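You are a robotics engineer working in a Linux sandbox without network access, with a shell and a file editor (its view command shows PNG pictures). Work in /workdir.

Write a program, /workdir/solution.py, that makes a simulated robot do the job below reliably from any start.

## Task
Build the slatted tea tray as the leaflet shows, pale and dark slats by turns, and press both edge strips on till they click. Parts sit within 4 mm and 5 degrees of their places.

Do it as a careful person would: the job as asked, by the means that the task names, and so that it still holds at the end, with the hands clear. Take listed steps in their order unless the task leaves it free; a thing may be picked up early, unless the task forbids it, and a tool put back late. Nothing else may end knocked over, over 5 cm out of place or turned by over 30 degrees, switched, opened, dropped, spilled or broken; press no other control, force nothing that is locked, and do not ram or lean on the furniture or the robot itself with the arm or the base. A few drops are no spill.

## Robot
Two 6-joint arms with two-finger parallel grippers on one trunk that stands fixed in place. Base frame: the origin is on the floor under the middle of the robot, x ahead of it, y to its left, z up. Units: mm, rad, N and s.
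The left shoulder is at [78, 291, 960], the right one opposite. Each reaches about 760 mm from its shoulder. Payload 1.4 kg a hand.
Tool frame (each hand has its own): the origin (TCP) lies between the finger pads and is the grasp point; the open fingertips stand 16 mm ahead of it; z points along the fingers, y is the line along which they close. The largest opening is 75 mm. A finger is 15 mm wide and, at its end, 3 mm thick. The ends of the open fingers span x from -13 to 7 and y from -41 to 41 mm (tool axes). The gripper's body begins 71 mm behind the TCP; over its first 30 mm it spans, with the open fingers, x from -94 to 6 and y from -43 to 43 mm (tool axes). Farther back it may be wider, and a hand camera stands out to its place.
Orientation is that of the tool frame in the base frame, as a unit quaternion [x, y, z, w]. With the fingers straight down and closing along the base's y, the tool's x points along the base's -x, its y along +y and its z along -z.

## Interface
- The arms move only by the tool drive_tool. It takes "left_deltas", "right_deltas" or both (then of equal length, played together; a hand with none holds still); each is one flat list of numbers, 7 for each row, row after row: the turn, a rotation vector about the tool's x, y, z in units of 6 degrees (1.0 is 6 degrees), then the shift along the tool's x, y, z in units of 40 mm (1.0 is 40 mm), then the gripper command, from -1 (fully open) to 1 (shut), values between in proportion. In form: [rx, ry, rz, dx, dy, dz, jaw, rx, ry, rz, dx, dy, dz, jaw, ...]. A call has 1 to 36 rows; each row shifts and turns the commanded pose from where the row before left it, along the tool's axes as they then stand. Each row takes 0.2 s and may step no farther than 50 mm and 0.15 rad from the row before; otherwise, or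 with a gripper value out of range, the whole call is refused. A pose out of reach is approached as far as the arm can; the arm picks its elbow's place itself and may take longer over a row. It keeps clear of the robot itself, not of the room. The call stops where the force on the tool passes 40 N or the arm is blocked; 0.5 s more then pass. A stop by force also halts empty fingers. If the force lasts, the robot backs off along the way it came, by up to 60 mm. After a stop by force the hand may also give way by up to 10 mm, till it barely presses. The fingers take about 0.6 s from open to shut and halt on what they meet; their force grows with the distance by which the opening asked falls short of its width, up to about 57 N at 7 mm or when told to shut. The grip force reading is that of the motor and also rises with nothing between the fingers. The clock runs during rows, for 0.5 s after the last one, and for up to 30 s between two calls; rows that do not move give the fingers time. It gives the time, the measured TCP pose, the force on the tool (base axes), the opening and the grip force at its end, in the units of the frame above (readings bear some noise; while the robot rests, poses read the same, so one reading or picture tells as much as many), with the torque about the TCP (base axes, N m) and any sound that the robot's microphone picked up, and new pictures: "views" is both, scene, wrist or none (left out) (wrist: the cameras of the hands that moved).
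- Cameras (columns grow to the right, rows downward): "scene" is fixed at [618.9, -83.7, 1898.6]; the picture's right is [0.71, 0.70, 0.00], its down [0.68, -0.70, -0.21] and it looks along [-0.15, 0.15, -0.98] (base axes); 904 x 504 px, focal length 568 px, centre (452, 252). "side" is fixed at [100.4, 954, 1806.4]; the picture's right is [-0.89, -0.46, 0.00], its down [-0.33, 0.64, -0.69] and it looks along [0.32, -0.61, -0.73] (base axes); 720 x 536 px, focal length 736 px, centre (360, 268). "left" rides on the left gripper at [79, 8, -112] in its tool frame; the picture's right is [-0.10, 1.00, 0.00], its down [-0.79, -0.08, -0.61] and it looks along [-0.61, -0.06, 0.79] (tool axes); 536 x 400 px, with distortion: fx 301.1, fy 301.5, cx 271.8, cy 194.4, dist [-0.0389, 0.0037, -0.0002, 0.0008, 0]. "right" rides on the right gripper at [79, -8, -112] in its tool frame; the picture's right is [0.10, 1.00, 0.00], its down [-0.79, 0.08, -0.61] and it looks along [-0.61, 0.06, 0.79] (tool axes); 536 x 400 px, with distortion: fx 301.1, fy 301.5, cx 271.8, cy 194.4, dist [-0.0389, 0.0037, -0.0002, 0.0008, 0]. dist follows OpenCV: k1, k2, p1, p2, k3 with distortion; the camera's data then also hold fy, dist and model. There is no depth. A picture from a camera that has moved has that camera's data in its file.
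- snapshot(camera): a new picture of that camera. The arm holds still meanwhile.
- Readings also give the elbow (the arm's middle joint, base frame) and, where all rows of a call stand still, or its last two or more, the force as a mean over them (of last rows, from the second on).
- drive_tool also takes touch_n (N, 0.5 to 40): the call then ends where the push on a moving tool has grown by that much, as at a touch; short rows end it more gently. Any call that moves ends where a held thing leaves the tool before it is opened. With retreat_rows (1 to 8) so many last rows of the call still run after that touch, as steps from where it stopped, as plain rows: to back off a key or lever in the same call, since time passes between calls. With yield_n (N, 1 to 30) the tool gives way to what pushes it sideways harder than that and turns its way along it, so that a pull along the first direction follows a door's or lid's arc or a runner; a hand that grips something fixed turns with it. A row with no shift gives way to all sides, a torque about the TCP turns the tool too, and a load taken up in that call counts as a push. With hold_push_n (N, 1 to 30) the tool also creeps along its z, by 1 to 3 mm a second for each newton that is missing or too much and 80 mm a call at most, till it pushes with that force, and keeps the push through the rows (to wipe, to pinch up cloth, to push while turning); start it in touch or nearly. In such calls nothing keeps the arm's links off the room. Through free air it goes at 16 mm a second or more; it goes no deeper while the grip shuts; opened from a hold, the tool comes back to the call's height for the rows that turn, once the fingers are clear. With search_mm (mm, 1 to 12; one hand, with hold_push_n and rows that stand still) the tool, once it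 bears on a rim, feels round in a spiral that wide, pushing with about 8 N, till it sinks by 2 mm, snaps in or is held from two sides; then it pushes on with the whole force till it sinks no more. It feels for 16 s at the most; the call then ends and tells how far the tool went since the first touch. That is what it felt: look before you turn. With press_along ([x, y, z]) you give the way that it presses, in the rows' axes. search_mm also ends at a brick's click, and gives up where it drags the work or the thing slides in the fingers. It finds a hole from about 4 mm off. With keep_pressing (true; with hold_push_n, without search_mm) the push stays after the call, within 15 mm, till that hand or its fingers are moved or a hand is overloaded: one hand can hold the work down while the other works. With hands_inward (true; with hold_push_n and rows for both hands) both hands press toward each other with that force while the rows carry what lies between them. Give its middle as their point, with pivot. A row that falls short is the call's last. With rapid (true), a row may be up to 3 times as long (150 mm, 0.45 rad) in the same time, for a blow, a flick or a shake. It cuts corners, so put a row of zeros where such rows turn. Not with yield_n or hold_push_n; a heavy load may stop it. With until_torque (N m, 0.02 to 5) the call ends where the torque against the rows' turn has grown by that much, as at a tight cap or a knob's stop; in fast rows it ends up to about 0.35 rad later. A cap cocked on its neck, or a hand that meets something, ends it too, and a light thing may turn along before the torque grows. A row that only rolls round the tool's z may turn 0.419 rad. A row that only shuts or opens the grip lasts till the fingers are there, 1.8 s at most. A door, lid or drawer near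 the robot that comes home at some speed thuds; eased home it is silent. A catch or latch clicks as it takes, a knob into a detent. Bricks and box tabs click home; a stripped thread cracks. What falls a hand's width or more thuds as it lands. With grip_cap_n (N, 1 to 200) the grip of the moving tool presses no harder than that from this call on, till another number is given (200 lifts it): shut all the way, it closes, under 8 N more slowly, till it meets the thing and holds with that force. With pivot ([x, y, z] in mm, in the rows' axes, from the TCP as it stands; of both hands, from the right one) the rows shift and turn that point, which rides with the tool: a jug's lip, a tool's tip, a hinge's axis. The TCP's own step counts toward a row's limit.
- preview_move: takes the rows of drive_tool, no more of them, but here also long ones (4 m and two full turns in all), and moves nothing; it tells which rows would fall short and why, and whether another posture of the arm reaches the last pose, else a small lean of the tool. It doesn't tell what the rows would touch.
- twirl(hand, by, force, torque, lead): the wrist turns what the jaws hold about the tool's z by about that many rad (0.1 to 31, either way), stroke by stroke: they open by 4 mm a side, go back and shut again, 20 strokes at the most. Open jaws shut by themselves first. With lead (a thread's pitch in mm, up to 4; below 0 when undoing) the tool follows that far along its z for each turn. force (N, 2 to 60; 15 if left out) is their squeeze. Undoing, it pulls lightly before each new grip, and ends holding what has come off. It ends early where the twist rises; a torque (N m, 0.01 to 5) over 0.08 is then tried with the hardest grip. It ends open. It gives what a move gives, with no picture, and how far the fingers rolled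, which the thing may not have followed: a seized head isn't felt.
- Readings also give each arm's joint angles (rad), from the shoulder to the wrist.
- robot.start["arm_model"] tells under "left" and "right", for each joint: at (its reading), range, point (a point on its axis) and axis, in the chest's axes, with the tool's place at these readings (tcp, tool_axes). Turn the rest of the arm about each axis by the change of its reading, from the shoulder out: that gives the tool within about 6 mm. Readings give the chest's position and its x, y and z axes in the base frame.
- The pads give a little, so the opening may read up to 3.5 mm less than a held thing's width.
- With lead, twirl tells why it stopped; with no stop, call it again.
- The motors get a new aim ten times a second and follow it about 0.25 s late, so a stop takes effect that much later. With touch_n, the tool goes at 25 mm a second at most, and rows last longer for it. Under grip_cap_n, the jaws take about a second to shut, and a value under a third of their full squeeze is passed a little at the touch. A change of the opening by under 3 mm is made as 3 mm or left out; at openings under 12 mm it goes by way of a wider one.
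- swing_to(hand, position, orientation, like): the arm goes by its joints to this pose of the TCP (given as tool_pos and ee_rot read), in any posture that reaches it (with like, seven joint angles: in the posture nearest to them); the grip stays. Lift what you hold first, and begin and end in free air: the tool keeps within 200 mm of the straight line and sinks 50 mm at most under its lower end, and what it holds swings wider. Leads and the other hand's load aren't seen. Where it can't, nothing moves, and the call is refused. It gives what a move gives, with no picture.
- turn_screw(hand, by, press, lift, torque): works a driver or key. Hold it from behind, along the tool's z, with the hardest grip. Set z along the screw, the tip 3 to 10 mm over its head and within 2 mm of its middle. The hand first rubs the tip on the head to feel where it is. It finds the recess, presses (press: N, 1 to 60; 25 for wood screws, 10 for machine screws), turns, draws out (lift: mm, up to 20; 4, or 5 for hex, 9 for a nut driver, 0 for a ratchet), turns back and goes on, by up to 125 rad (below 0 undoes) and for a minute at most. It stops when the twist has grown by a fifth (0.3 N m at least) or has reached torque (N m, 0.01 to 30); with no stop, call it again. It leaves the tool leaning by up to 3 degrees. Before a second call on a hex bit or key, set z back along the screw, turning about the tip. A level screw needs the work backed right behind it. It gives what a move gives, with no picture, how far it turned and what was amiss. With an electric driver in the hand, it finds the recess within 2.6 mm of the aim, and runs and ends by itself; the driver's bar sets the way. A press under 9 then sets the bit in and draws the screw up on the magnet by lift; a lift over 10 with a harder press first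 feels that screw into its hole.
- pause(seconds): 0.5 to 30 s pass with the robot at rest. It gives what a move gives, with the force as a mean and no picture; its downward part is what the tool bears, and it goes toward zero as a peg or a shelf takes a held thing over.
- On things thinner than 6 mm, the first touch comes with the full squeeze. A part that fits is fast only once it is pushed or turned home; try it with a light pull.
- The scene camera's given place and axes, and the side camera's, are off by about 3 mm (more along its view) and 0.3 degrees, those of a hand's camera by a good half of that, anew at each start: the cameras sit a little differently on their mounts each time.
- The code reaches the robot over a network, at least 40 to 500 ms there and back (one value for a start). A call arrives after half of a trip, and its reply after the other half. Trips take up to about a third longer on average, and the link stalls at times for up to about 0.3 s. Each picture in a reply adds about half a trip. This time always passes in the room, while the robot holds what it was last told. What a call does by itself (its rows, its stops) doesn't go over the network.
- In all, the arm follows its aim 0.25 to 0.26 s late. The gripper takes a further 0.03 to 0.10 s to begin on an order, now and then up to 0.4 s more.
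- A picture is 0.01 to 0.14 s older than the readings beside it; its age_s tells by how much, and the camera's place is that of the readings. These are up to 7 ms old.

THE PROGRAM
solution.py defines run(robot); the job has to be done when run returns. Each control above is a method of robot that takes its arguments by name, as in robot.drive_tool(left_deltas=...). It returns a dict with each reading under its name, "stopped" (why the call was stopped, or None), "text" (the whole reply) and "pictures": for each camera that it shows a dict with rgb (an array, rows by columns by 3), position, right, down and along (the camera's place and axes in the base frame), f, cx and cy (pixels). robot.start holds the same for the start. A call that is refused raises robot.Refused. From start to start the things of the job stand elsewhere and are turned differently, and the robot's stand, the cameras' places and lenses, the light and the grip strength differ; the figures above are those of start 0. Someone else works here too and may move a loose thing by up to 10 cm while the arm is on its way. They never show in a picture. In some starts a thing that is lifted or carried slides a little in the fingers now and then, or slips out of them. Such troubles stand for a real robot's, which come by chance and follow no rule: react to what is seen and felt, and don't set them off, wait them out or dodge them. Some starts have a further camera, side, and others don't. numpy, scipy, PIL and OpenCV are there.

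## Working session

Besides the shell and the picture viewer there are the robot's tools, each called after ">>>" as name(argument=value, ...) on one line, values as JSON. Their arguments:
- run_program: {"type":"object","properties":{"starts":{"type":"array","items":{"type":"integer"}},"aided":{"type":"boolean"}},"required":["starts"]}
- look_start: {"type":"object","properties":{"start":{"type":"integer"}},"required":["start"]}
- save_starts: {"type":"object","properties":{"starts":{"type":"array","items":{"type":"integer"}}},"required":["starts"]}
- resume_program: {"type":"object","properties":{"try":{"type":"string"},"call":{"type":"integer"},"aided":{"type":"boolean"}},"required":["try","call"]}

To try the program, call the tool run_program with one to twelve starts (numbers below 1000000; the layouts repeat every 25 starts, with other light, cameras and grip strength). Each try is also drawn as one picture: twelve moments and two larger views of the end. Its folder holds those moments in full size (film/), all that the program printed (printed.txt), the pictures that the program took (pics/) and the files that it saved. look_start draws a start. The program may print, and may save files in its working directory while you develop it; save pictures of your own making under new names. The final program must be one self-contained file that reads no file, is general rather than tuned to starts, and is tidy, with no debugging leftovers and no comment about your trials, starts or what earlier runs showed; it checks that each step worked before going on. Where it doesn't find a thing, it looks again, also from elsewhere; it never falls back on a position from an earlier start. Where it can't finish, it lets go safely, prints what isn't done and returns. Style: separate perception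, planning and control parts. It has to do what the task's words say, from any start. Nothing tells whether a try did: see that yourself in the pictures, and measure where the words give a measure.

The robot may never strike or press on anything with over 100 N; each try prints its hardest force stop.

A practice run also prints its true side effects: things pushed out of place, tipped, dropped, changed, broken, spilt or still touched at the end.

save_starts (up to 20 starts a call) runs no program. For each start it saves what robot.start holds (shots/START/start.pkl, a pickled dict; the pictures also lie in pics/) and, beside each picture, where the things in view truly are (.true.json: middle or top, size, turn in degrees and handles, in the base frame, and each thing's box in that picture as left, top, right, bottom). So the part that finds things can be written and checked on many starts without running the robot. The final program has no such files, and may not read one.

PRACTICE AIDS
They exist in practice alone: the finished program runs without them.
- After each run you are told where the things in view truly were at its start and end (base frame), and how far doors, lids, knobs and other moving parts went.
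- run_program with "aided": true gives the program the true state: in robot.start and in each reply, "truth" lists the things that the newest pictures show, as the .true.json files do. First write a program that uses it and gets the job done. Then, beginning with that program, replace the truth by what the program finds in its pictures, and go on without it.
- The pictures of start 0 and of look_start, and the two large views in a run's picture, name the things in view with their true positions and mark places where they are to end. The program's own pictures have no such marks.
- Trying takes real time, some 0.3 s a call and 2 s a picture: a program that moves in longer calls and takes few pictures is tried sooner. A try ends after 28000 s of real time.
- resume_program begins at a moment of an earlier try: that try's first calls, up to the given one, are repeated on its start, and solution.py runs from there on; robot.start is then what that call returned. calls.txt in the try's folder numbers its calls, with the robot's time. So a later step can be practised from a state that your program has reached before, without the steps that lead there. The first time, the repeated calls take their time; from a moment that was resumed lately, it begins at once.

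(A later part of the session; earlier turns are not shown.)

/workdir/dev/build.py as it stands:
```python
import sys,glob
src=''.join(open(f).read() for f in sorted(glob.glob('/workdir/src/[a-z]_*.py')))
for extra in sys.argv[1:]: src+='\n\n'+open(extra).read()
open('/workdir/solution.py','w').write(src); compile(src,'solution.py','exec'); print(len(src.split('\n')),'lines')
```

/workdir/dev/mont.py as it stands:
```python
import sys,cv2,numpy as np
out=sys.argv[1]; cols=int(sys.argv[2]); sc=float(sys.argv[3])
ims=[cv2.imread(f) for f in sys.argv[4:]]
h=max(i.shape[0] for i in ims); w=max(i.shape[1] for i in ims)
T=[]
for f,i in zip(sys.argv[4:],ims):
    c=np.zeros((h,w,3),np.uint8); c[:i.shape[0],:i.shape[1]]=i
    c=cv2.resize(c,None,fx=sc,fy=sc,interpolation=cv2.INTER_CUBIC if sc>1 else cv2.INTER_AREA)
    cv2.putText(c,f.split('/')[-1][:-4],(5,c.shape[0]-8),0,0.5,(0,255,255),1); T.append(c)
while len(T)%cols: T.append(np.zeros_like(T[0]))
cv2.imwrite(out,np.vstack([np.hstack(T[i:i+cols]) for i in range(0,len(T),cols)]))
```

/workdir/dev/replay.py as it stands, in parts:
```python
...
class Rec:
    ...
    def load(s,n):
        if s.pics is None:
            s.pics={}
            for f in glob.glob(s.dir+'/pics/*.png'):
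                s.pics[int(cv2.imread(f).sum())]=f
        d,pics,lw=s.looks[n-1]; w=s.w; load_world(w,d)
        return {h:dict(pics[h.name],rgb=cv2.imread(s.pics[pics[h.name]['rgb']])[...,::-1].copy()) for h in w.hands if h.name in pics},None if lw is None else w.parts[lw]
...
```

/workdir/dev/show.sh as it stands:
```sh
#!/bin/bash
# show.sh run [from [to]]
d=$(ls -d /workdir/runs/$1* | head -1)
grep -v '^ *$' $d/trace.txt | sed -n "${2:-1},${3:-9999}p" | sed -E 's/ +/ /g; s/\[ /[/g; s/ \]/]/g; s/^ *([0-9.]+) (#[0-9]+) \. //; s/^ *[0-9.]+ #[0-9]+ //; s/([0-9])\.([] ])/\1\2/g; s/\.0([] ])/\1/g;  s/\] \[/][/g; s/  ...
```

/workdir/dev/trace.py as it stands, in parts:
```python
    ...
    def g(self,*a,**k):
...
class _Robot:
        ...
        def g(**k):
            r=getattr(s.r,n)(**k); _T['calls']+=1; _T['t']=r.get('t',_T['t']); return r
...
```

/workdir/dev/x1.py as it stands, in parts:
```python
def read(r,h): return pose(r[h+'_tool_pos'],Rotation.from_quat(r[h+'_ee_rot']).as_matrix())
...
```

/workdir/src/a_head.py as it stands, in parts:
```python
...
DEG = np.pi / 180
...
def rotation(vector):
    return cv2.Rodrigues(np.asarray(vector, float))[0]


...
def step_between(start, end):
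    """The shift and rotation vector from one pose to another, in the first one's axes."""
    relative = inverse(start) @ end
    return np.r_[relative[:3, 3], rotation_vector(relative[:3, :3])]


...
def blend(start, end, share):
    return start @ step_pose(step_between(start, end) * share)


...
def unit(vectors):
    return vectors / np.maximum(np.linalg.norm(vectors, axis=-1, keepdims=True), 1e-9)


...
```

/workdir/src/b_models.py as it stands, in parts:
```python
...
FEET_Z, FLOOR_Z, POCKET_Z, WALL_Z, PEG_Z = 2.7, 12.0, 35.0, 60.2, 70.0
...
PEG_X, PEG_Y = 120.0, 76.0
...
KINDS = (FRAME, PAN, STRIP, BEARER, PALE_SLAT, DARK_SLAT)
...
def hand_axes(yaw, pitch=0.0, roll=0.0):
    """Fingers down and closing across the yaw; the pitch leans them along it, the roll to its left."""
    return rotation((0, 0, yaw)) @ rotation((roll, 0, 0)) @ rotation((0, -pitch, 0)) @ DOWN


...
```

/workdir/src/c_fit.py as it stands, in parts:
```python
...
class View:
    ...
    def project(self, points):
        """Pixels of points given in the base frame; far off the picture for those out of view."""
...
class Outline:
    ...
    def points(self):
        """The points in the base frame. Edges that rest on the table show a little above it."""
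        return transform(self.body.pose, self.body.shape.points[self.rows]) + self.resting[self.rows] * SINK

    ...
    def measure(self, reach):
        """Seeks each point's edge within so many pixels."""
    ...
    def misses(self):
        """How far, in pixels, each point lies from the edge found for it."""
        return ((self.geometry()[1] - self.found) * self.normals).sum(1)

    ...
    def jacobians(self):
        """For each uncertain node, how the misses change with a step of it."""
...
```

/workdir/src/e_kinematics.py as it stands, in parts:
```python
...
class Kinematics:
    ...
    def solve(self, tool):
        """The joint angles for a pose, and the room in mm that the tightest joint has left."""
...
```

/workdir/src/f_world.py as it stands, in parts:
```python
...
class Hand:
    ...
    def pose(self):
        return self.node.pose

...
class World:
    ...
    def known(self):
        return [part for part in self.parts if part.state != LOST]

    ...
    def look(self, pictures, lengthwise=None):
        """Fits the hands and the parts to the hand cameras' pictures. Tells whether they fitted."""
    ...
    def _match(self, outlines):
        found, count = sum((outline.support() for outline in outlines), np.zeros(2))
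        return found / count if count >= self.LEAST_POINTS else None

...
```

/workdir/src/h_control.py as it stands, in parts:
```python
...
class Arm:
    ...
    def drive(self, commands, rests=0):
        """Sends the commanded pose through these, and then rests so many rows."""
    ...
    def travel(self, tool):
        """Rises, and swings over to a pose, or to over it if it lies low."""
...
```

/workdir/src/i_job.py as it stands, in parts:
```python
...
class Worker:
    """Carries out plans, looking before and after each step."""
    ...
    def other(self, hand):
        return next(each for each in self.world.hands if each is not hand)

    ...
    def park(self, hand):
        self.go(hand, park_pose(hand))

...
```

View /tmp/m.jpg

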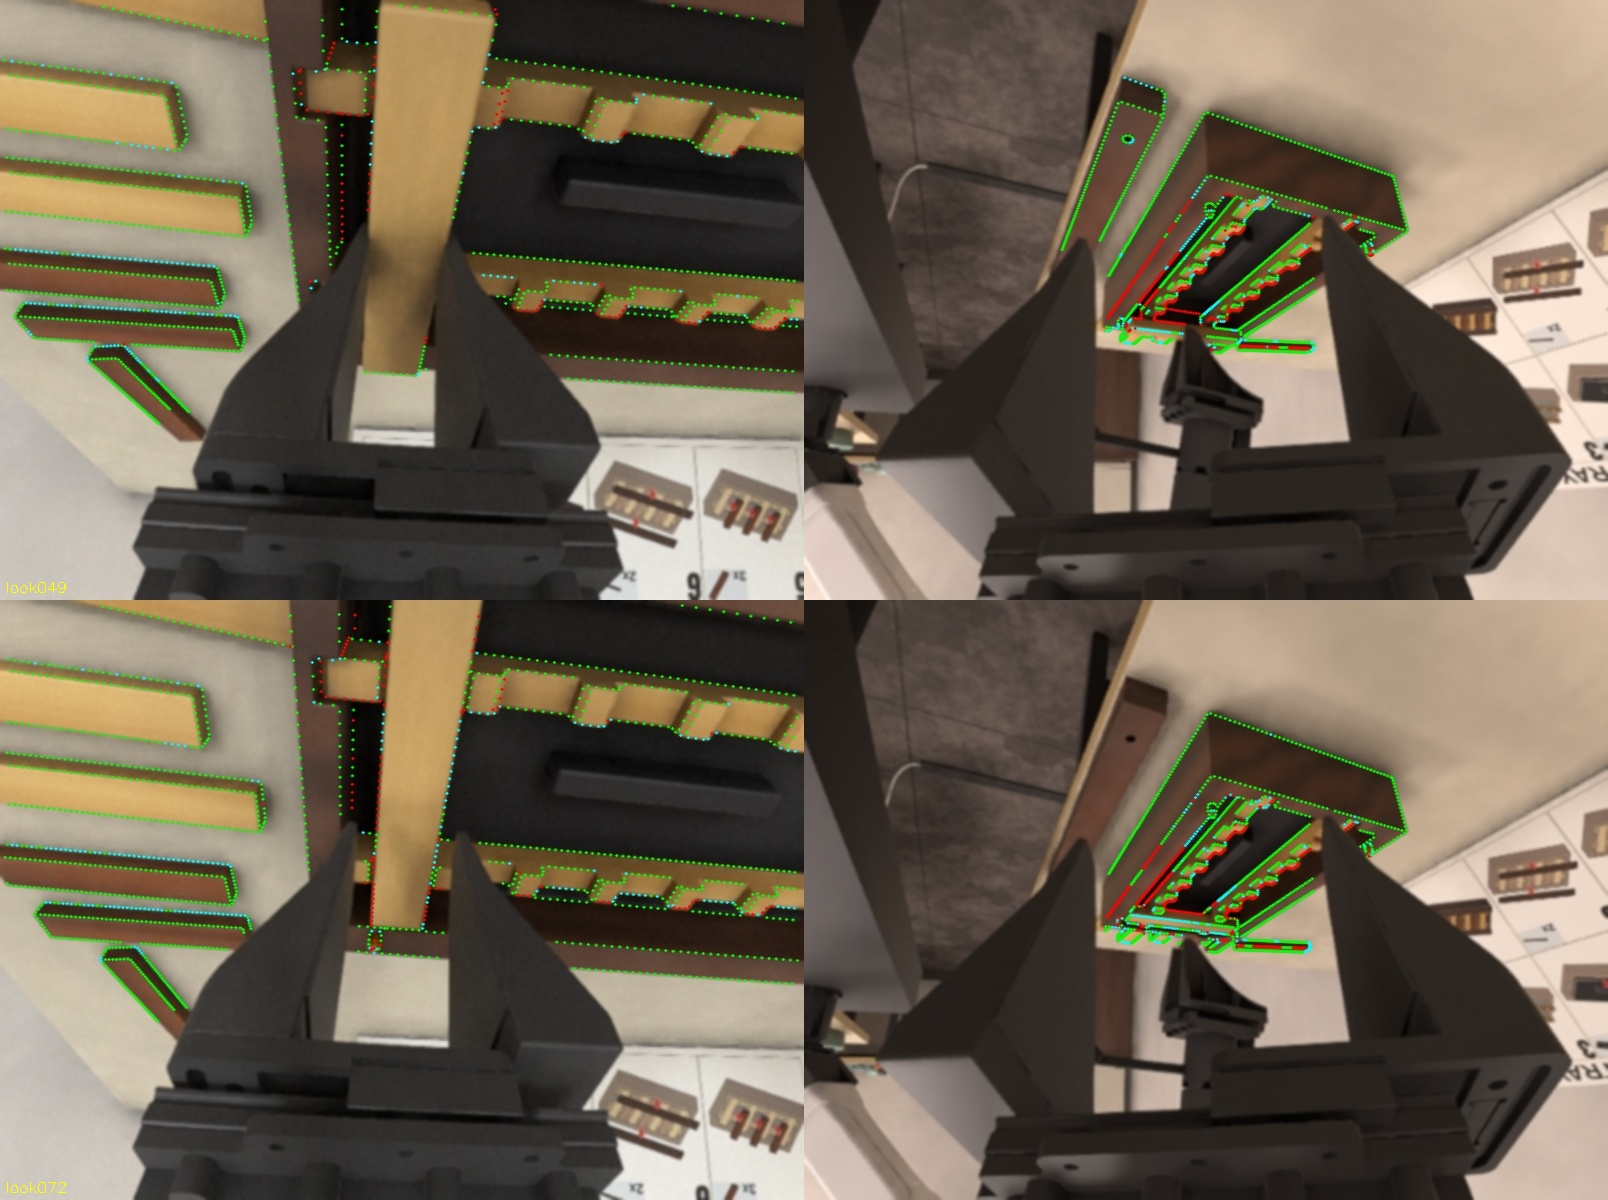

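```bash
cd /workdir && python3 -c "
import json;d=json.load(open('/workdir/shots/8/pics/000_scene.true.json'));d=d if isinstance(d,list) else d.get('things',d)
seen=set()
for t in d:
    if t['name'] not in seen: seen.add(t['name']); print({k:v for k,v in t.items() if k!='box'})
" | cut -c1-330 | head -6; cat > dev/shapefit.py <<'E'
import os; os.environ['OFFLINE']='1'
import sys
exec(open('/workdir/dev/replay.py').read().split("if __name__")[0])
keep={}
def acc(self,views,outlines): keep.update(v=views,o=outlines); return True
World._accept=acc
idx={}; N=400; H=np.zeros((N,N)); G=np.zeros(N); cnt=np.zeros(N)
def key(kind,n,p):
    d=n@p; name=kind.name.split()[-1]
    if name=='bearer' and abs(n[0])>0.3 and abs(p[0])<142: d=0
    if name=='frame' and p[2]>WALL_Z-.1 and np.hypot(abs(p[0])-PEG_X,abs(p[1])-PEG_Y)<3.2: return idx.setdefault(('peg',0,0,round(n[2],1),0),len(idx))
    if name=='strip' and np.hypot(abs(p[0])-PEG_X,p[1])<4 and abs(n[2])<.5: return idx.setdefault(('hole',0,0,0,0),len(idx))
    return idx.setdefault((name,round(abs(n[0]),1),round(abs(n[1]),1),round(n[2],1),round(d,1)),len(idx))
for k in ('bias_hue_dark','bias_plain_dark'): idx[k]=len(idx)
pre={}
for kind in KINDS:
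    s=kind.shape; A=np.linalg.inv(np.stack([s.first_faces,s.second_faces,unit(s.tangents)],1))
    pre[kind]=(np.array([[key(kind,n,p) for n in (a,b)] for p,a,b in zip(s.points,s.first_faces,s.second_faces)]),A)
step=int(sys.argv[1])
for run in sys.argv[2:]:
  r=Rec(run); w=r.w
  for n in range(2,len(r.looks)+1,step):
    w.look(*r.load(n))
    os_=[o for o in keep['o'] if len(o)]
    ok={p:(w._match([o for o in os_ if o.body is p]) or 0)>.5 for p in w.known()}
    os_=[o for o in os_ if ok[o.body]]
    nodes=[h.node for h in keep['v']]+[p.node for p in w.known()]
    at={nd:6*k for k,nd in enumerate(nodes)}; M=6*len(nodes)
    I=np.zeros((M+N,M+N)); g=np.zeros(M+N)
    for nd,a in at.items():
        inf=nd.information/9 if nd not in [h.node for h in keep['v']] and nd.parent is not None else nd.information.copy()
        if nd.parent is None and nd not in [h.node for h in keep['v']]: inf[[0,1,5],[0,1,5]]/=9
        I[a:a+6,a:a+6]+=inf; g[a:a+6]+=inf@step_between(nd.mean,nd.local)
    for o in os_:
        o.measure(3); m=o.misses(); wt=o.weights/(1+(m/1.5)**2)**2/.64
        J=np.zeros((len(o),M+N))
        for nd,j in o.jacobians(): J[:,at[nd]:at[nd]+6]=j
        pts=o.points(); px=o.view.project(pts)
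        sl=np.stack([((o.view.project(pts+.05*a)-px)*o.normals).sum(1)*20 for a in np.eye(3)],1)@o.body.pose[:3,:3]
        ks,A=pre[o.body.kind]; e=np.einsum('ni,nij->nj',sl,A[o.rows]); R=np.arange(len(o))
        for c in (0,1): np.add.at(J,(R,M+ks[o.rows,c]),e[:,c]); np.add.at(cnt,ks[o.rows,c],wt*.64)
        byh=np.linalg.norm(o.hue_step,axis=1)>.25
        J[R,M+np.where(byh,0,1)]=-np.sign(o.contrast.sum(1))
        I+=J.T@(wt[:,None]*J); g+=J.T@(wt*m)
    K=I[M:,:M]@np.linalg.inv(I[:M,:M]); H+=I[M:,M:]-K@I[:M,M:]; G+=g[M:]-K@g[:M]
pr=np.ones(N)*10
for k,i in idx.items():
    if k in [('frame',1,0,0,150),('frame',0,1,0,91),('slat',1,0,0,69.5),('strip',1,0,0,150),('bearer',1,0,0,143)]: pr[i]=float(os.environ.get('FIX',10))
x=-np.linalg.solve(H+np.diag(pr),G); sd=np.sqrt(np.diag(np.linalg.inv(H+np.diag(pr))))
for k,i in sorted(idx.items(),key=lambda t:str(t[0])):
    if cnt[i]>60 or i<2: print(*(k if i>1 else [k]),': %+.2f (%.2f) n%d'%(x[i],sd[i],cnt[i]))
E
time python3 dev/shapefit.py 2 014_start2 014_start3 014_start8
```

```text
{'name': 'tea tray frame', 'centre': [564.0, 32.0, 775.0], 'size': [300.0, 182.0, 70.0], 'yaw': -102.0, 'tilt': 0, 'foot_top_z': [740.0, 810.0]}
{'name': 'drip pan', 'centre': [549.0, 410.0, 751.0], 'size': [268.0, 138.0, 23.0], 'yaw': -2.0, 'tilt': 0, 'foot_top_z': [740.0, 763.0]}
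{'name': 'notched bearer', 'centre': [465.0, 301.0, 750.0], 'size': [286.0, 12.0, 20.0], 'yaw': -6.0, 'tilt': 0, 'foot_top_z': [740.0, 760.0]}
{'name': 'pale slat', 'centre': [337.0, -197.0, 746.0], 'size': [139.0, 24.0, 12.0], 'yaw': -91.0, 'tilt': 0, 'foot_top_z': [740.0, 752.0]}
{'name': 'dark slat', 'centre': [563.0, -244.0, 746.0], 'size': [139.0, 24.0, 12.0], 'yaw': -89.0, 'tilt': 0, 'foot_top_z': [740.0, 752.0]}
{'name': 'edge strip', 'centre': [360.0, 44.0, 746.0], 'size': [300.0, 30.0, 12.0], 'yaw': -90.0, 'tilt': 0, 'foot_top_z': [740.0, 752.0]}
bearer 0.0 0.0 -1.0 0.0 : +0.05 (0.08) n4615
bearer 0.0 0.0 1.0 13.0 : -0.17 (0.08) n5437
bearer 0.0 0.0 1.0 20.0 : +0.40 (0.08) n6254
bearer 0.0 1.0 -0.0 6.0 : +0.11 (0.01) n15878
bearer 0.7 0.0 0.7 0 : +0.21 (0.05) n6080
bearer 1.0 0.0 -0.0 143.0 : -0.10 (0.06) n216
bearer 1.0 0.0 0.0 0 : +0.06 (0.01) n3364
frame 0.0 0.0 -1.0 -2.7 : -0.57 (0.06) n2991
frame 0.0 0.0 1.0 60.2 : +0.39 (0.05) n22748
frame 0.0 1.0 -0.0 -46.7 : -0.11 (0.04) n372
frame 0.0 1.0 -0.0 -71.2 : +0.02 (0.02) n6085
frame 0.0 1.0 -0.0 33.3 : +0.00 (0.03) n435
frame 0.0 1.0 -0.0 91.0 : -0.08 (0.02) n10184
frame 1.0 0.0 -0.0 150.0 : +0.05 (0.02) n8186
frame 1.0 0.0 0.0 -136.4 : -0.10 (0.02) n2910
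frame 1.0 0.0 0.0 -144.4 : -0.15 (0.03) n562
hole 0 0 0 0 : -0.13 (0.03) n689
pan 0.0 0.0 -1.0 0.0 : +0.96 (0.15) n553
pan 0.0 0.0 1.0 21.0 : -0.24 (0.13) n5112
pan 0.0 1.0 -0.2 62.3 : +0.32 (0.07) n4719
pan 0.4 0.9 -0.3 100.1 : +0.32 (0.16) n86
pan 1.0 0.0 -0.2 125.5 : +0.50 (0.16) n899
peg 0 0 -1.0 0 : -0.46 (0.07) n322
peg 0 0 0.0 0 : +0.03 (0.02) n1685
peg 0 0 0.4 0 : +0.18 (0.03) n953
peg 0 0 1.0 0 : +0.06 (0.08) n141
slat 0.0 0.0 -1.0 0.0 : -0.35 (0.06) n4009
slat 0.0 0.0 1.0 12.0 : +0.02 (0.06) n45951
slat 0.0 1.0 -0.0 12.0 : +0.06 (0.01) n46188
slat 1.0 0.0 -0.0 69.5 : +0.01 (0.03) n6520
strip 0.0 0.0 -1.0 0.0 : +0.06 (0.09) n554
strip 0.0 0.0 1.0 12.0 : +0.20 (0.06) n8004
strip 0.0 1.0 -0.0 15.0 : +0.02 (0.02) n7318
strip 1.0 0.0 -0.0 150.0 : -0.06 (0.06) n1298
bias_hue_dark : +0.23 (0.01) n0
bias_plain_dark : +0.06 (0.01) n0
real	3m3.960s
user	3m33.676s
sys	0m0.337s
```

```bash
cd /workdir && cat > dev/x_fric.py <<'E'
import pickle
def run(robot):
    w=Worker(robot); rng=np.random.default_rng(0); log=[]
    for hand,where in ((w.world.hands[1],pose((458,-78,850),hand_axes(0,10*DEG))),(w.world.hands[0],pose((430,120,850),hand_axes(-90*DEG,10*DEG)))):
        w.park(w.other(hand)); arm=w.arms[hand]; arm.travel(where); K=hand.kinematics
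        def fk(q):
            m=np.eye(4)
            for a,p,x in zip(K.axes,K.points,q-K.at):
                R=rotation(x*a); m=m@pose(p-R@p,R)
            return m@K.rest
        q0=K.solve(arm.command)[0]; q=q0.copy()
        def rec(tag): log.append((hand.name,tag,K.solve(arm.command)[0],K.solve(hand.reading)[0],arm.force))
        rec('start')
        for s in [1]*6+[-1]*12+[1]*8:
            q=q+s*0.3*DEG*np.array([1,1,-1,1,1,1]); arm.drive([fk(q)]); rec('ramp')
        for k in range(3): arm.drive([],rests=4); rec('rest')
        for k in range(16):
            q=q0+rng.normal(size=6)*0.8*DEG; arm.drive([blend(arm.command,fk(q),.5),fk(q)]); rec('rand')
        for k in range(10):
            q=q0+rng.normal(size=6)*0.8*DEG
            A=np.array([0.6,1.2,1.2,1.5,1.5,1.5])*DEG
            arm.drive([fk(q+A*a*np.array([1,1,-1,1,1,1])) for a in (1,1,-.8,-.8,.62,.62,-.46,-.46,.32,.32,-.2,-.2,.1,0)]); rec('dither')
    pickle.dump(log,open('fric.pkl','wb'))
E
python3 dev/build.py dev/x_fric.py
```

```text
1999 lines
```

>>> run_program(starts=[8,2], aided=true)

```text
start 8: the program ran to its end; ended at 205 s after 115 calls; force stops 0; side effects: none; picture: runs/015_start8/film.png
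truly, at the start (base frame, mm): tea tray frame middle [564.0, 32.0, 775.0], turned -102.0 degrees; drip pan middle [549.0, 410.0, 751.0], turned -2.0 degrees; notched bearer middle [465.0, 301.0, 750.0], turned -6.0 degrees; notched bearer middle [484.0, 233.0, 750.0], turned -2.0 degrees; pale slat middle [337.0, -197.0, 746.0], turned -91.0 degrees; dark slat middle [563.0, -244.0, 746.0], turned -89.0 degrees; pale slat middle [404.0, -196.0, 746.0], turned -95.0 degrees; dark slat middle [611.0, -239.0, 746.0], turned -88.0 degrees; pale slat middle [455.0, -242.0, 746.0], turned -92.0 degrees; dark slat middle [712.0, -255.0, 746.0], turned 13.0 degrees; pale slat middle [502.0, -221.0, 746.0], turned -91.0 degrees; edge strip middle [360.0, 44.0, 746.0], turned -90.0 degrees; edge strip middle [411.0, 45.0, 746.0], turned -90.0 degrees
truly, at the end (base frame, mm): tea tray frame middle [564.0, 32.0, 775.0], turned -102.0 degrees; drip pan middle [549.0, 410.0, 751.0], turned -2.0 degrees; notched bearer middle [465.0, 301.0, 750.0], turned -6.0 degrees; notched bearer middle [484.0, 233.0, 750.0], turned -2.0 degrees; pale slat middle [337.0, -197.0, 746.0], turned -91.0 degrees; dark slat middle [563.0, -244.0, 746.0], turned -89.0 degrees; pale slat middle [404.0, -196.0, 746.0], turned -95.0 degrees; dark slat middle [611.0, -239.0, 746.0], turned -88.0 degrees; pale slat middle [455.0, -242.0, 746.0], turned -92.0 degrees; dark slat middle [712.0, -255.0, 746.0], turned 13.0 degrees; pale slat middle [502.0, -221.0, 746.0], turned -91.0 degrees; edge strip middle [360.0, 44.0, 746.0], turned -90.0 degrees; edge strip middle [411.0, 45.0, 746.0], turned -90.0 degrees; leaflet middle [820.0, 125.0, 873.0], turned -86.0 degrees; short upright middle [457.0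, 530.0, 790.0], turned -90.0 degrees; tall upright middle [553.0, 530.0, 826.0], turned -90.0 degrees

start 2: the program ran to its end; ended at 180 s after 114 calls; force stops 0; side effects: none; picture: runs/015_start2/film.png
truly, at the start (base frame, mm): tea tray frame middle [573.0, 84.0, 775.0], turned -91.0 degrees; drip pan middle [450.0, 453.0, 751.0], turned -3.0 degrees; notched bearer middle [480.0, 325.0, 750.0], turned 2.0 degrees; notched bearer middle [516.0, 283.0, 750.0], turned -1.0 degrees; pale slat middle [349.0, -180.0, 746.0], turned -77.0 degrees; dark slat middle [551.0, -177.0, 746.0], turned -92.0 degrees; pale slat middle [407.0, -188.0, 746.0], turned -89.0 degrees; dark slat middle [601.0, -172.0, 746.0], turned -97.0 degrees; pale slat middle [458.0, -255.0, 746.0], turned 83.0 degrees; dark slat middle [759.0, -190.0, 746.0], turned 59.0 degrees; pale slat middle [507.0, -180.0, 746.0], turned -91.0 degrees; edge strip middle [333.0, 128.0, 746.0], turned 91.0 degrees; edge strip middle [430.0, 57.0, 746.0], turned -95.0 degrees
truly, at the end (base frame, mm): tea tray frame middle [573.0, 84.0, 775.0], turned -91.0 degrees; drip pan middle [450.0, 453.0, 751.0], turned -3.0 degrees; notched bearer middle [480.0, 325.0, 750.0], turned 2.0 degrees; notched bearer middle [516.0, 283.0, 750.0], turned -1.0 degrees; pale slat middle [349.0, -180.0, 746.0], turned -77.0 degrees; dark slat middle [551.0, -177.0, 746.0], turned -92.0 degrees; pale slat middle [407.0, -188.0, 746.0], turned -89.0 degrees; dark slat middle [601.0, -172.0, 746.0], turned -97.0 degrees; pale slat middle [458.0, -255.0, 746.0], turned 83.0 degrees; dark slat middle [759.0, -190.0, 746.0], turned 59.0 degrees; pale slat middle [507.0, -180.0,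 746.0], turned -91.0 degrees; edge strip middle [333.0, 128.0, 746.0], turned 91.0 degrees; edge strip middle [430.0, 57.0, 746.0], turned -95.0 degrees; leaflet middle [817.0, 121.0, 873.0], turned -80.0 degrees
```

```bash
cd /workdir && cat > /tmp/fr.py <<'E'
import pickle,numpy as np,cv2
try:
    import matplotlib; matplotlib.use('Agg'); import matplotlib.pyplot as plt
except Exception as e: plt=None; print(e)
D=180/np.pi
W,Hh=260,200
im=np.full((Hh*4,W*6,3),255,np.uint8)
for r,(s,h) in enumerate([(8,'right'),(8,'left'),(2,'right'),(2,'left')]):
    L=[l for l in pickle.load(open('runs/015_start%d/fric.pkl'%s,'rb')) if l[0]==h]
    c=np.array([l[2] for l in L])*D; q=np.array([l[3] for l in L])*D; t=[l[1] for l in L]
    for j in range(6):
        X=lambda k:int(j*W+5+k*(W-10)/len(L)); Y=lambda v:int(r*Hh+Hh/2-v*40)
        cv2.line(im,(j*W,Y(0)),(j*W+W-6,Y(0)),(200,200,200)); cv2.rectangle(im,(j*W,r*Hh),(j*W+W,r*Hh+Hh),(0,0,0))
        for k in range(1,len(L)):
            cv2.line(im,(X(k-1),Y(c[k-1,j]-c[0,j])),(X(k),Y(c[k,j]-c[0,j])),(255,160,100),1,cv2.LINE_AA)
            cv2.line(im,(X(k-1),Y(q[k-1,j]-c[0,j])),(X(k),Y(q[k,j]-c[0,j])),(0,0,220),1,cv2.LINE_AA)
    e=q-c; t=np.array(t); np.set_printoptions(precision=2,suppress=True)
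    print(s,h,'q',c[0].round())
    for tag in ('rand','dither'): print('  ',tag,'mean',e[t==tag].mean(0),'sd',e[t==tag].std(0))
cv2.imwrite('/tmp/m.png',im)
E
python3 /tmp/fr.py
```

```text
No module named 'matplotlib'
8 right q [28. 46. 69. 56. 95. 28.]
   rand mean [-0.07 -0.03  0.06  0.04  0.01  0.03] sd [0.19 0.5  0.49 0.32 0.24 0.18]
   dither mean [ 0.02 -0.01 -0.04  0.08 -0.02  0.09] sd [0.07 0.21 0.31 0.27 0.13 0.12]
8 left q [ 28.  35.  87.  53.  81. -62.]
   rand mean [-0.02 -0.06  0.13  0.01 -0.04 -0.08] sd [0.21 0.44 0.35 0.3  0.24 0.26]
   dither mean [-0.06 -0.18  0.33 -0.11 -0.02 -0.08] sd [0.09 0.13 0.23 0.2  0.15 0.15]
2 right q [28. 46. 69. 56. 95. 28.]
   rand mean [-0.01  0.04  0.04  0.09  0.08  0.06] sd [0.18 0.41 0.38 0.35 0.2  0.2 ]
   dither mean [ 0.05 -0.08  0.25 -0.16  0.04  0.02] sd [0.1  0.11 0.26 0.23 0.1  0.08]
2 left q [ 28.  35.  87.  53.  81. -62.]
   rand mean [ 0.07 -0.08  0.31 -0.07  0.06 -0.11] sd [0.14 0.44 0.33 0.28 0.25 0.23]
   dither mean [-0.01 -0.11 -0.03  0.2   0.1  -0.15] sd [0.06 0.09 0.16 0.19 0.12 0.08]
```

View /tmp/m.png

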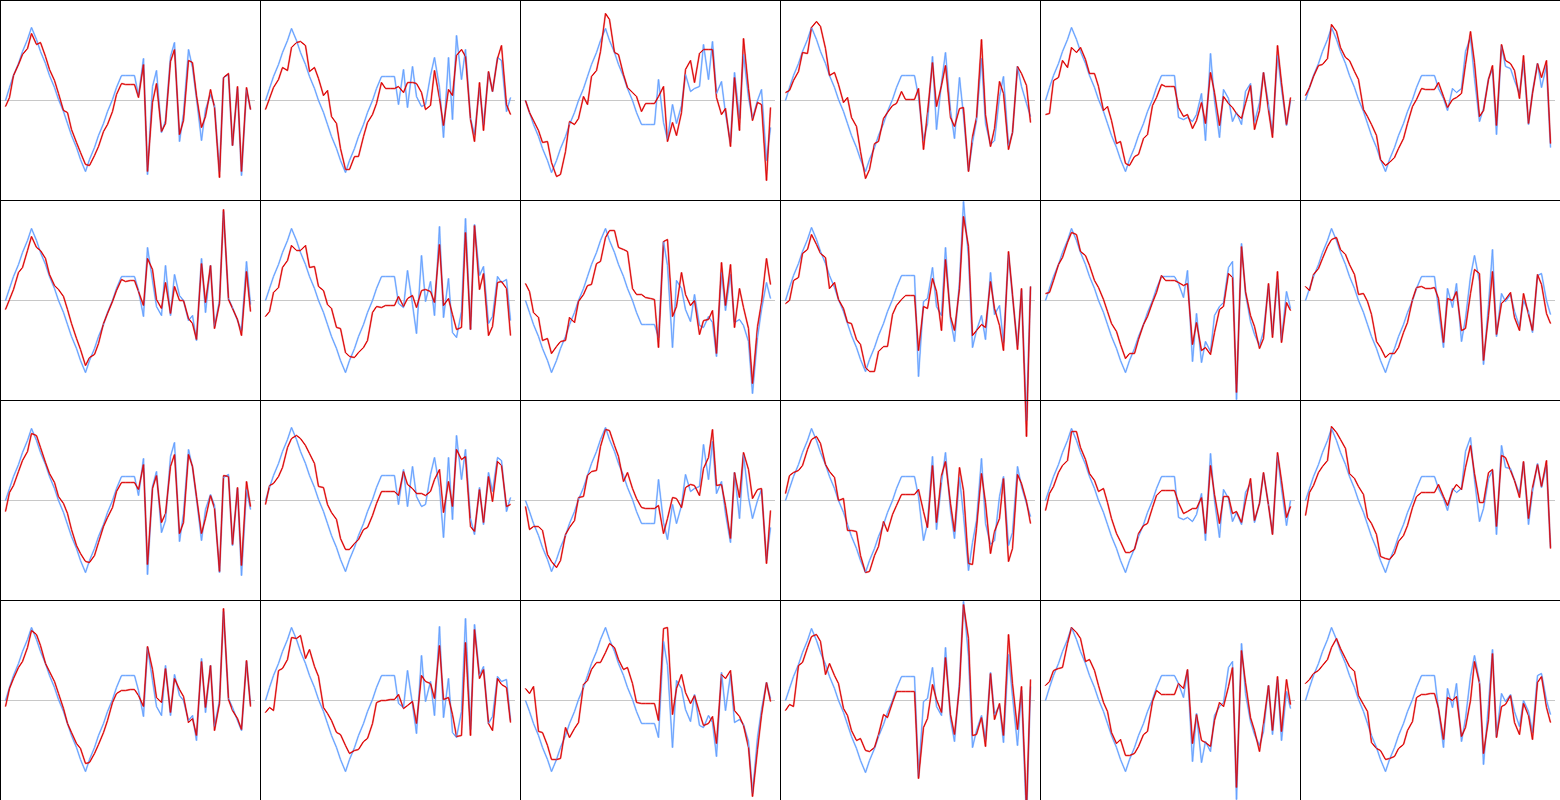

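```bash
cd /workdir && dev/show.sh 014_start3 666 690 | cut -c1-190; echo ...;  dev/show.sh 014_start3 748 775| cut -c1-190; python3 dev/mont.py /tmp/m.jpg 1 1.0 runs/014_start3/look1{29,38}.jpg
```

```text
l [385.8 107.8 846.2]e[-0.6 -2.2 -0.7][-0.1 0 -0.5]F[-2.5 1.1 -0.5] o29.1 [2.4 0.6 24.9 2.3 -2.4 25.6] stops so far: 1, the hardest at 40 N
LOOK 127 ok l[-0.1 -0.1 0.3][-0.1 -0 0.1] r[0.4 0.2 -0.1][-0.1 -0 -0] grip[-0.4 0.1 0.2][0.2 -0.3 0.4] off[3.6 -0.2 24.1 3.6 -0.9 26.2] fr91 ed70 be66 pa71
l [387.7 108 840.1]e[0.8 -4.1 1.5][-0.4 -0.1 -0.3]F[-0.9 -0.2 0.1] o29.1 [2.4 0.2 17.9 2.4 0.9 20.7] stops so far: 1, the hardest at 40 N
l [387.4 109.4 836.5]e[0.9 -4.2 1.1][-0.6 0.1 -0.2]F[-0.5 -0.3 0.9] o29.1 [1 -0.2 15 1 0.4 16.5] stops so far: 1, the hardest at 40 N
l [386.3 110.3 835]e[-0.2 -3.9 0.4][-0.6 0.3 -0.2]F[0.7 -1.5 -0.6] o29.1 [-0 -1.1 13.9 -0 -1.1 14.6] stops so far: 1, the hardest at 40 N
l [386.4 111.1 834.4]e[-0.7 -2.8 -0.2][-0.3 0.5 -0.2]F[-2.3 0.2 0.5] o29.1 [-1 -1 14.1 -1 -0.9 13.1] stops so far: 1, the hardest at 40 N
l [387.3 110.4 834.1]e[-0.3 -2.9 -0.4][-0.3 0.5 -0.2]F[-0.7 0.4 -0.4] o29.1 [-0.2 -0 13.4 -0.2 0.1 13.2] stops so far: 1, the hardest at 40 N
LOOK 128 ok l[0.3 0.4 0.1][-0.1 0 -0] r[0.2 0.1 -0.1][-0 -0 -0] grip[-0.3 0 0][0.1 0 -0] off[-0.3 0.6 13.3 -0.3 1.5 12.5] fr90 ed68 be58 pa67
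_work_in left (0 -76 60.2|0.0) 9.8
l [388.8 109.8 829.6]e[0.8 -4.1 2.4][-0.5 0.1 -0.2]F[0.9 -1.3 -0.4] o29.1 [0.2 1.6 8.4 0.2 2.1 9.4] stops so far: 1, the hardest at 40 N
l [388.9 109.9 829.1]e[1.1 -3.8 6][-0.5 0.1 -0.2]F[-0.4 1 3.5] o29.1 [0.2 1.8 7.9 0.2 2.1 8.9] stops so far: 1, the hardest at 40 N
_wiggle left 3.0
l [389.7 109.6 828.8]e[2.1 -3.9 6][-0.7 -0.4 -0.5]F[-2.8 1.6 2.3] o29.1 [0.6 3.7 6.9 0.5 2 9.1] stops so far: 1, the hardest at 40 N
_wiggle left 4.5
l [392 108.4 828.9]e[4.4 -5.1 6.3][-0.9 -1 -0.9]F[-1.6 1.7 1.7] o29.1 [1.9 7.1 6.4 1.8 3.6 9.9] stops so far: 1, the hardest at 40 N
_wiggle left 6.0
l [392.6 107.7 828.7]e[5 -5.8 6.3][-1.3 -1.2 -1.2]F[-2.6 1.1 2.4] o29.1 [2.7 8.8 5.4 2.6 3.1 10.5] stops so far: 1, the hardest at 40 N
l [392.8 107 829.4]e[0.1 -1.1 0.6][0 0.3 -0.1]F[-3.7 2.4 -2.2] o29.1 [3.4 9.1 6.3 3.3 3.1 11.1] stops so far: 1, the hardest at 40 N
l [386.6 109.2 848.4]e[-0.7 -1.1 -5.9][0 0.8 -0.5]F[-0.7 0.5 -2.2] o29.1 [0.8 0.2 27.8 0.8 -2.1 27.6] stops so far: 1, the hardest at 40 N
l [389.3 107.5 843.8]e[1.4 -3.5 0.6][-0.5 0.4 -0.7]F[0.3 -0.4 -0.1] o29.1 [2.8 3.2 21.5 2.8 1.2 24.6] stops so far: 1, the hardest at 40 N
l [387.6 109.1 838.3]e[1.3 -3.5 1][-0.7 0.2 -0.5]F[-0.2 0.9 -0.2] o29.1 [1 0.2 16.5 1 0.9 18.7] stops so far: 1, the hardest at 40 N
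l [386.4 110.9 835.2]e[0.3 -2.2 -0.5][-0.4 0.6 -0.4]F[-2.1 1.2 -0.3] o29.1 [-1 -1.2 15 -1 -0.5 13.9] stops so far: 1, the hardest at 40 N
l [387.3 110.1 835.3]e[0.7 -2.4 -0.2][-0.5 0.5 -0.3]F[0.1 0.1 -0.9] o29.1 [-0.1 -0.3 14.5 -0.1 0.6 14.6] stops so far: 1, the hardest at 40 N
LOOK 129 ok l[0.1 -0.2 0.1][-0.1 0 -0] r[-0 0.1 -0][-0 -0 -0] grip[-0.1 -0 -0.1][0.1 0.6 -0.5] off[0.1 1.1 15.8 0.1 0.1 12.2] fr91 ed68 be52
l [386.9 110.4 834.8]e[1.1 -2.3 -0.3][0 0.4 -0.4]F[0.3 -0.5 0.4] o29.1 [-0.7 0.4 15.5 -0.7 -1.1 12.4] stops so far: 1, the hardest at 40 N
...
l [385.7 110.8 825.4]e[-1.7 -2.7 -0][-0.5 0.5 -0.6]F[-3 1.1 -1.1] o29.1 [-0.2 -1.4 2.4 -0.2 -2.2 5.5] stops so far: 1, the hardest at 40 N
l [386 111.1 825]e[-1.4 -2.4 4][-0.5 0.5 -0.4]F[-2.2 1.6 1.4] o29.1 [-0.5 -1.5 2 -0.5 -1.5 5.1] stops so far: 1, the hardest at 40 N
LOOK 137 ok l[0.2 0.3 -0.3][-0 -0 -0.1] r[0 0.1 -0.2][-0 0 0] grip[0.1 -0 -0.1][-0.1 -0.5 -0] off[-0.2 -0.9 1 -0.2 -0.1 6.2] fr95 ed74 be59 pa73
l [386.2 110.5 826.4]e[-1 -0.5 1.1][0 0.4 -0.2]F[-3.8 2 -0.4] o29.1 [-0 -1.6 2.4 -0.1 -1.2 7.3] stops so far: 1, the hardest at 40 N
l [386.6 110.1 826.5]e[-0.7 -1 1.2][-0.1 0.3 0]F[-2 2.2 0] o38.1 stops so far: 1, the hardest at 40 N
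l [387.3 108.4 839.6]e[0.6 -2.1 -3.3][-0 0.5 -0.1]F[0.2 0.7 -4.6] o38.1 stops so far: 1, the hardest at 40 N
LOOK 138 ok l[0.4 0 0.3][-0 0 0] r[0.2 -0.1 -0.2][0 0 -0] seat[-0 -1.2 1 -0 -0.1 1.4] fr98 ed82* be59 be74 pa71
press_strip edge strip(386.8 107.2 801.9|-89.3)
l [385.2 205.8 842.6]e[2.2 -5.9 -0.4][-0.5 0.2 -0.9]F[2.3 -1.6 -0.2] o0 stops so far: 1, the hardest at 40 N
LOOK 139 ok l[-0.5 0.1 -0.3][-0.1 -0.2 0] seat[0 -0.4 1.3 0 -0.7 1.1] fr98 be70 be67 pa31 pa41 pa62 da70
l [385.4 208.8 840.6]e[1.9 -4.8 2.8][-0.6 0.2 -0.6]F[-1.2 0.8 1.5] o0 stops so far: 1, the hardest at 40 N
l [383.6 211.8 836]e[1.7 -5.6 0.5][-0.6 0.2 -0.8]F[-5.1 2.8 -0.2] o0 stops so far: 1, the hardest at 40 N
l [384 212.2 827.9]e[2.1 -5.2 12.3][-0.6 -0.1 -0.6]F[-1.5 -0.5 6] o0 stops so far: 1, the hardest at 40 N
l [383.8 212.2 827.1]e[2 -5.2 18.7][-0.7 -0.1 -0.6]F[-1.1 0.1 10.7] o0 stops so far: 1, the hardest at 40 N
l [384 212.2 826.5]e[2.1 -5.2 25.2][-0.7 -0.1 -0.6]F[-0.8 0.4 16.1] o0 stops so far: 1, the hardest at 40 N
l [384.1 212.3 826]e[2.3 -5 31.7][-0.7 -0.1 -0.5]F[-0.4 -0.1 21.2] o0 stops so far: 1, the hardest at 40 N
l [384.1 212.2 825.2]e[2.2 -5.3 37.9][-0.7 -0.1 -0.6]F[-1.4 0.7 25] o0 stops so far: 1, the hardest at 40 N
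l [384.5 212.1 824.5]e[2.7 -5.3 44.4][-0.7 -0.1 -0.6]F[-3.5 0.6 29.9] o0 stops so far: 1, the hardest at 40 N
l [383.1 212.4 821.2]e[1.1 -5.1 47.9][-0.6 0.2 -0.6]F[-4.4 1.5 31.7] o0 stops so far: 1, the hardest at 40 N
l [380.4 213.3 832.8]e[-1 -3.8 -4.4][-0.4 0.9 -0.5]F[2.2 -0.3 -1.9] o0 stops so far: 1, the hardest at 40 N
l [378.5 213.5 838.2]e[-0.6 -4 -2.5][-0.5 0.5 -0.3]F[0.2 -0.1 -1.4] o0 stops so far: 1, the hardest at 40 N
LOOK 140 ok l[-0.3 0.5 -0.2][-0 -0 -0.1] seat[0.1 -0.2 1.6 0.1 -0.4 1] fr97 be70 pa26
r [179.9 -517.7 994.9]e[0.8 3 5.7][-0.5 0.4 0.5]F[0.9 -0.1 0.1] o75 stops so far: 1, the hardest at 40 N
l [388.6 1.7 845.5]e[1.2 -1.9 2.6][-0.4 -0.2 0.1]F[-2.4 3 -0.4] o0 stops so far: 1, the hardest at 40 N
LOOK 141 ok l[0.5 0.5 0.2][-0.1 -0 -0] seat[0.2 -0.1 2.2 0.2 -0 1.1] fr98 be63 be55 pa65 pa46 da58
l [386.9 0.3 841.7]e[-0 -1.6 3.4][-0.3 -0.1 -0.1]F[-6.3 7.4 -1.2] o0 stops so far: 1, the hardest at 40 N
l [387.9 -0.6 841.2]e[1.4 -3.6 5.9][-0.8 -0.4 -0]F[0.5 0.6 1] o0 stops so far: 1, the hardest at 40 N
l [386.6 0.9 837.6]e[1.3 -3.9 4.4][-0.7 -0.1 -0.1]F[2.6 -3.1 -0.6] o0 stops so far: 1, the hardest at 40 N
```

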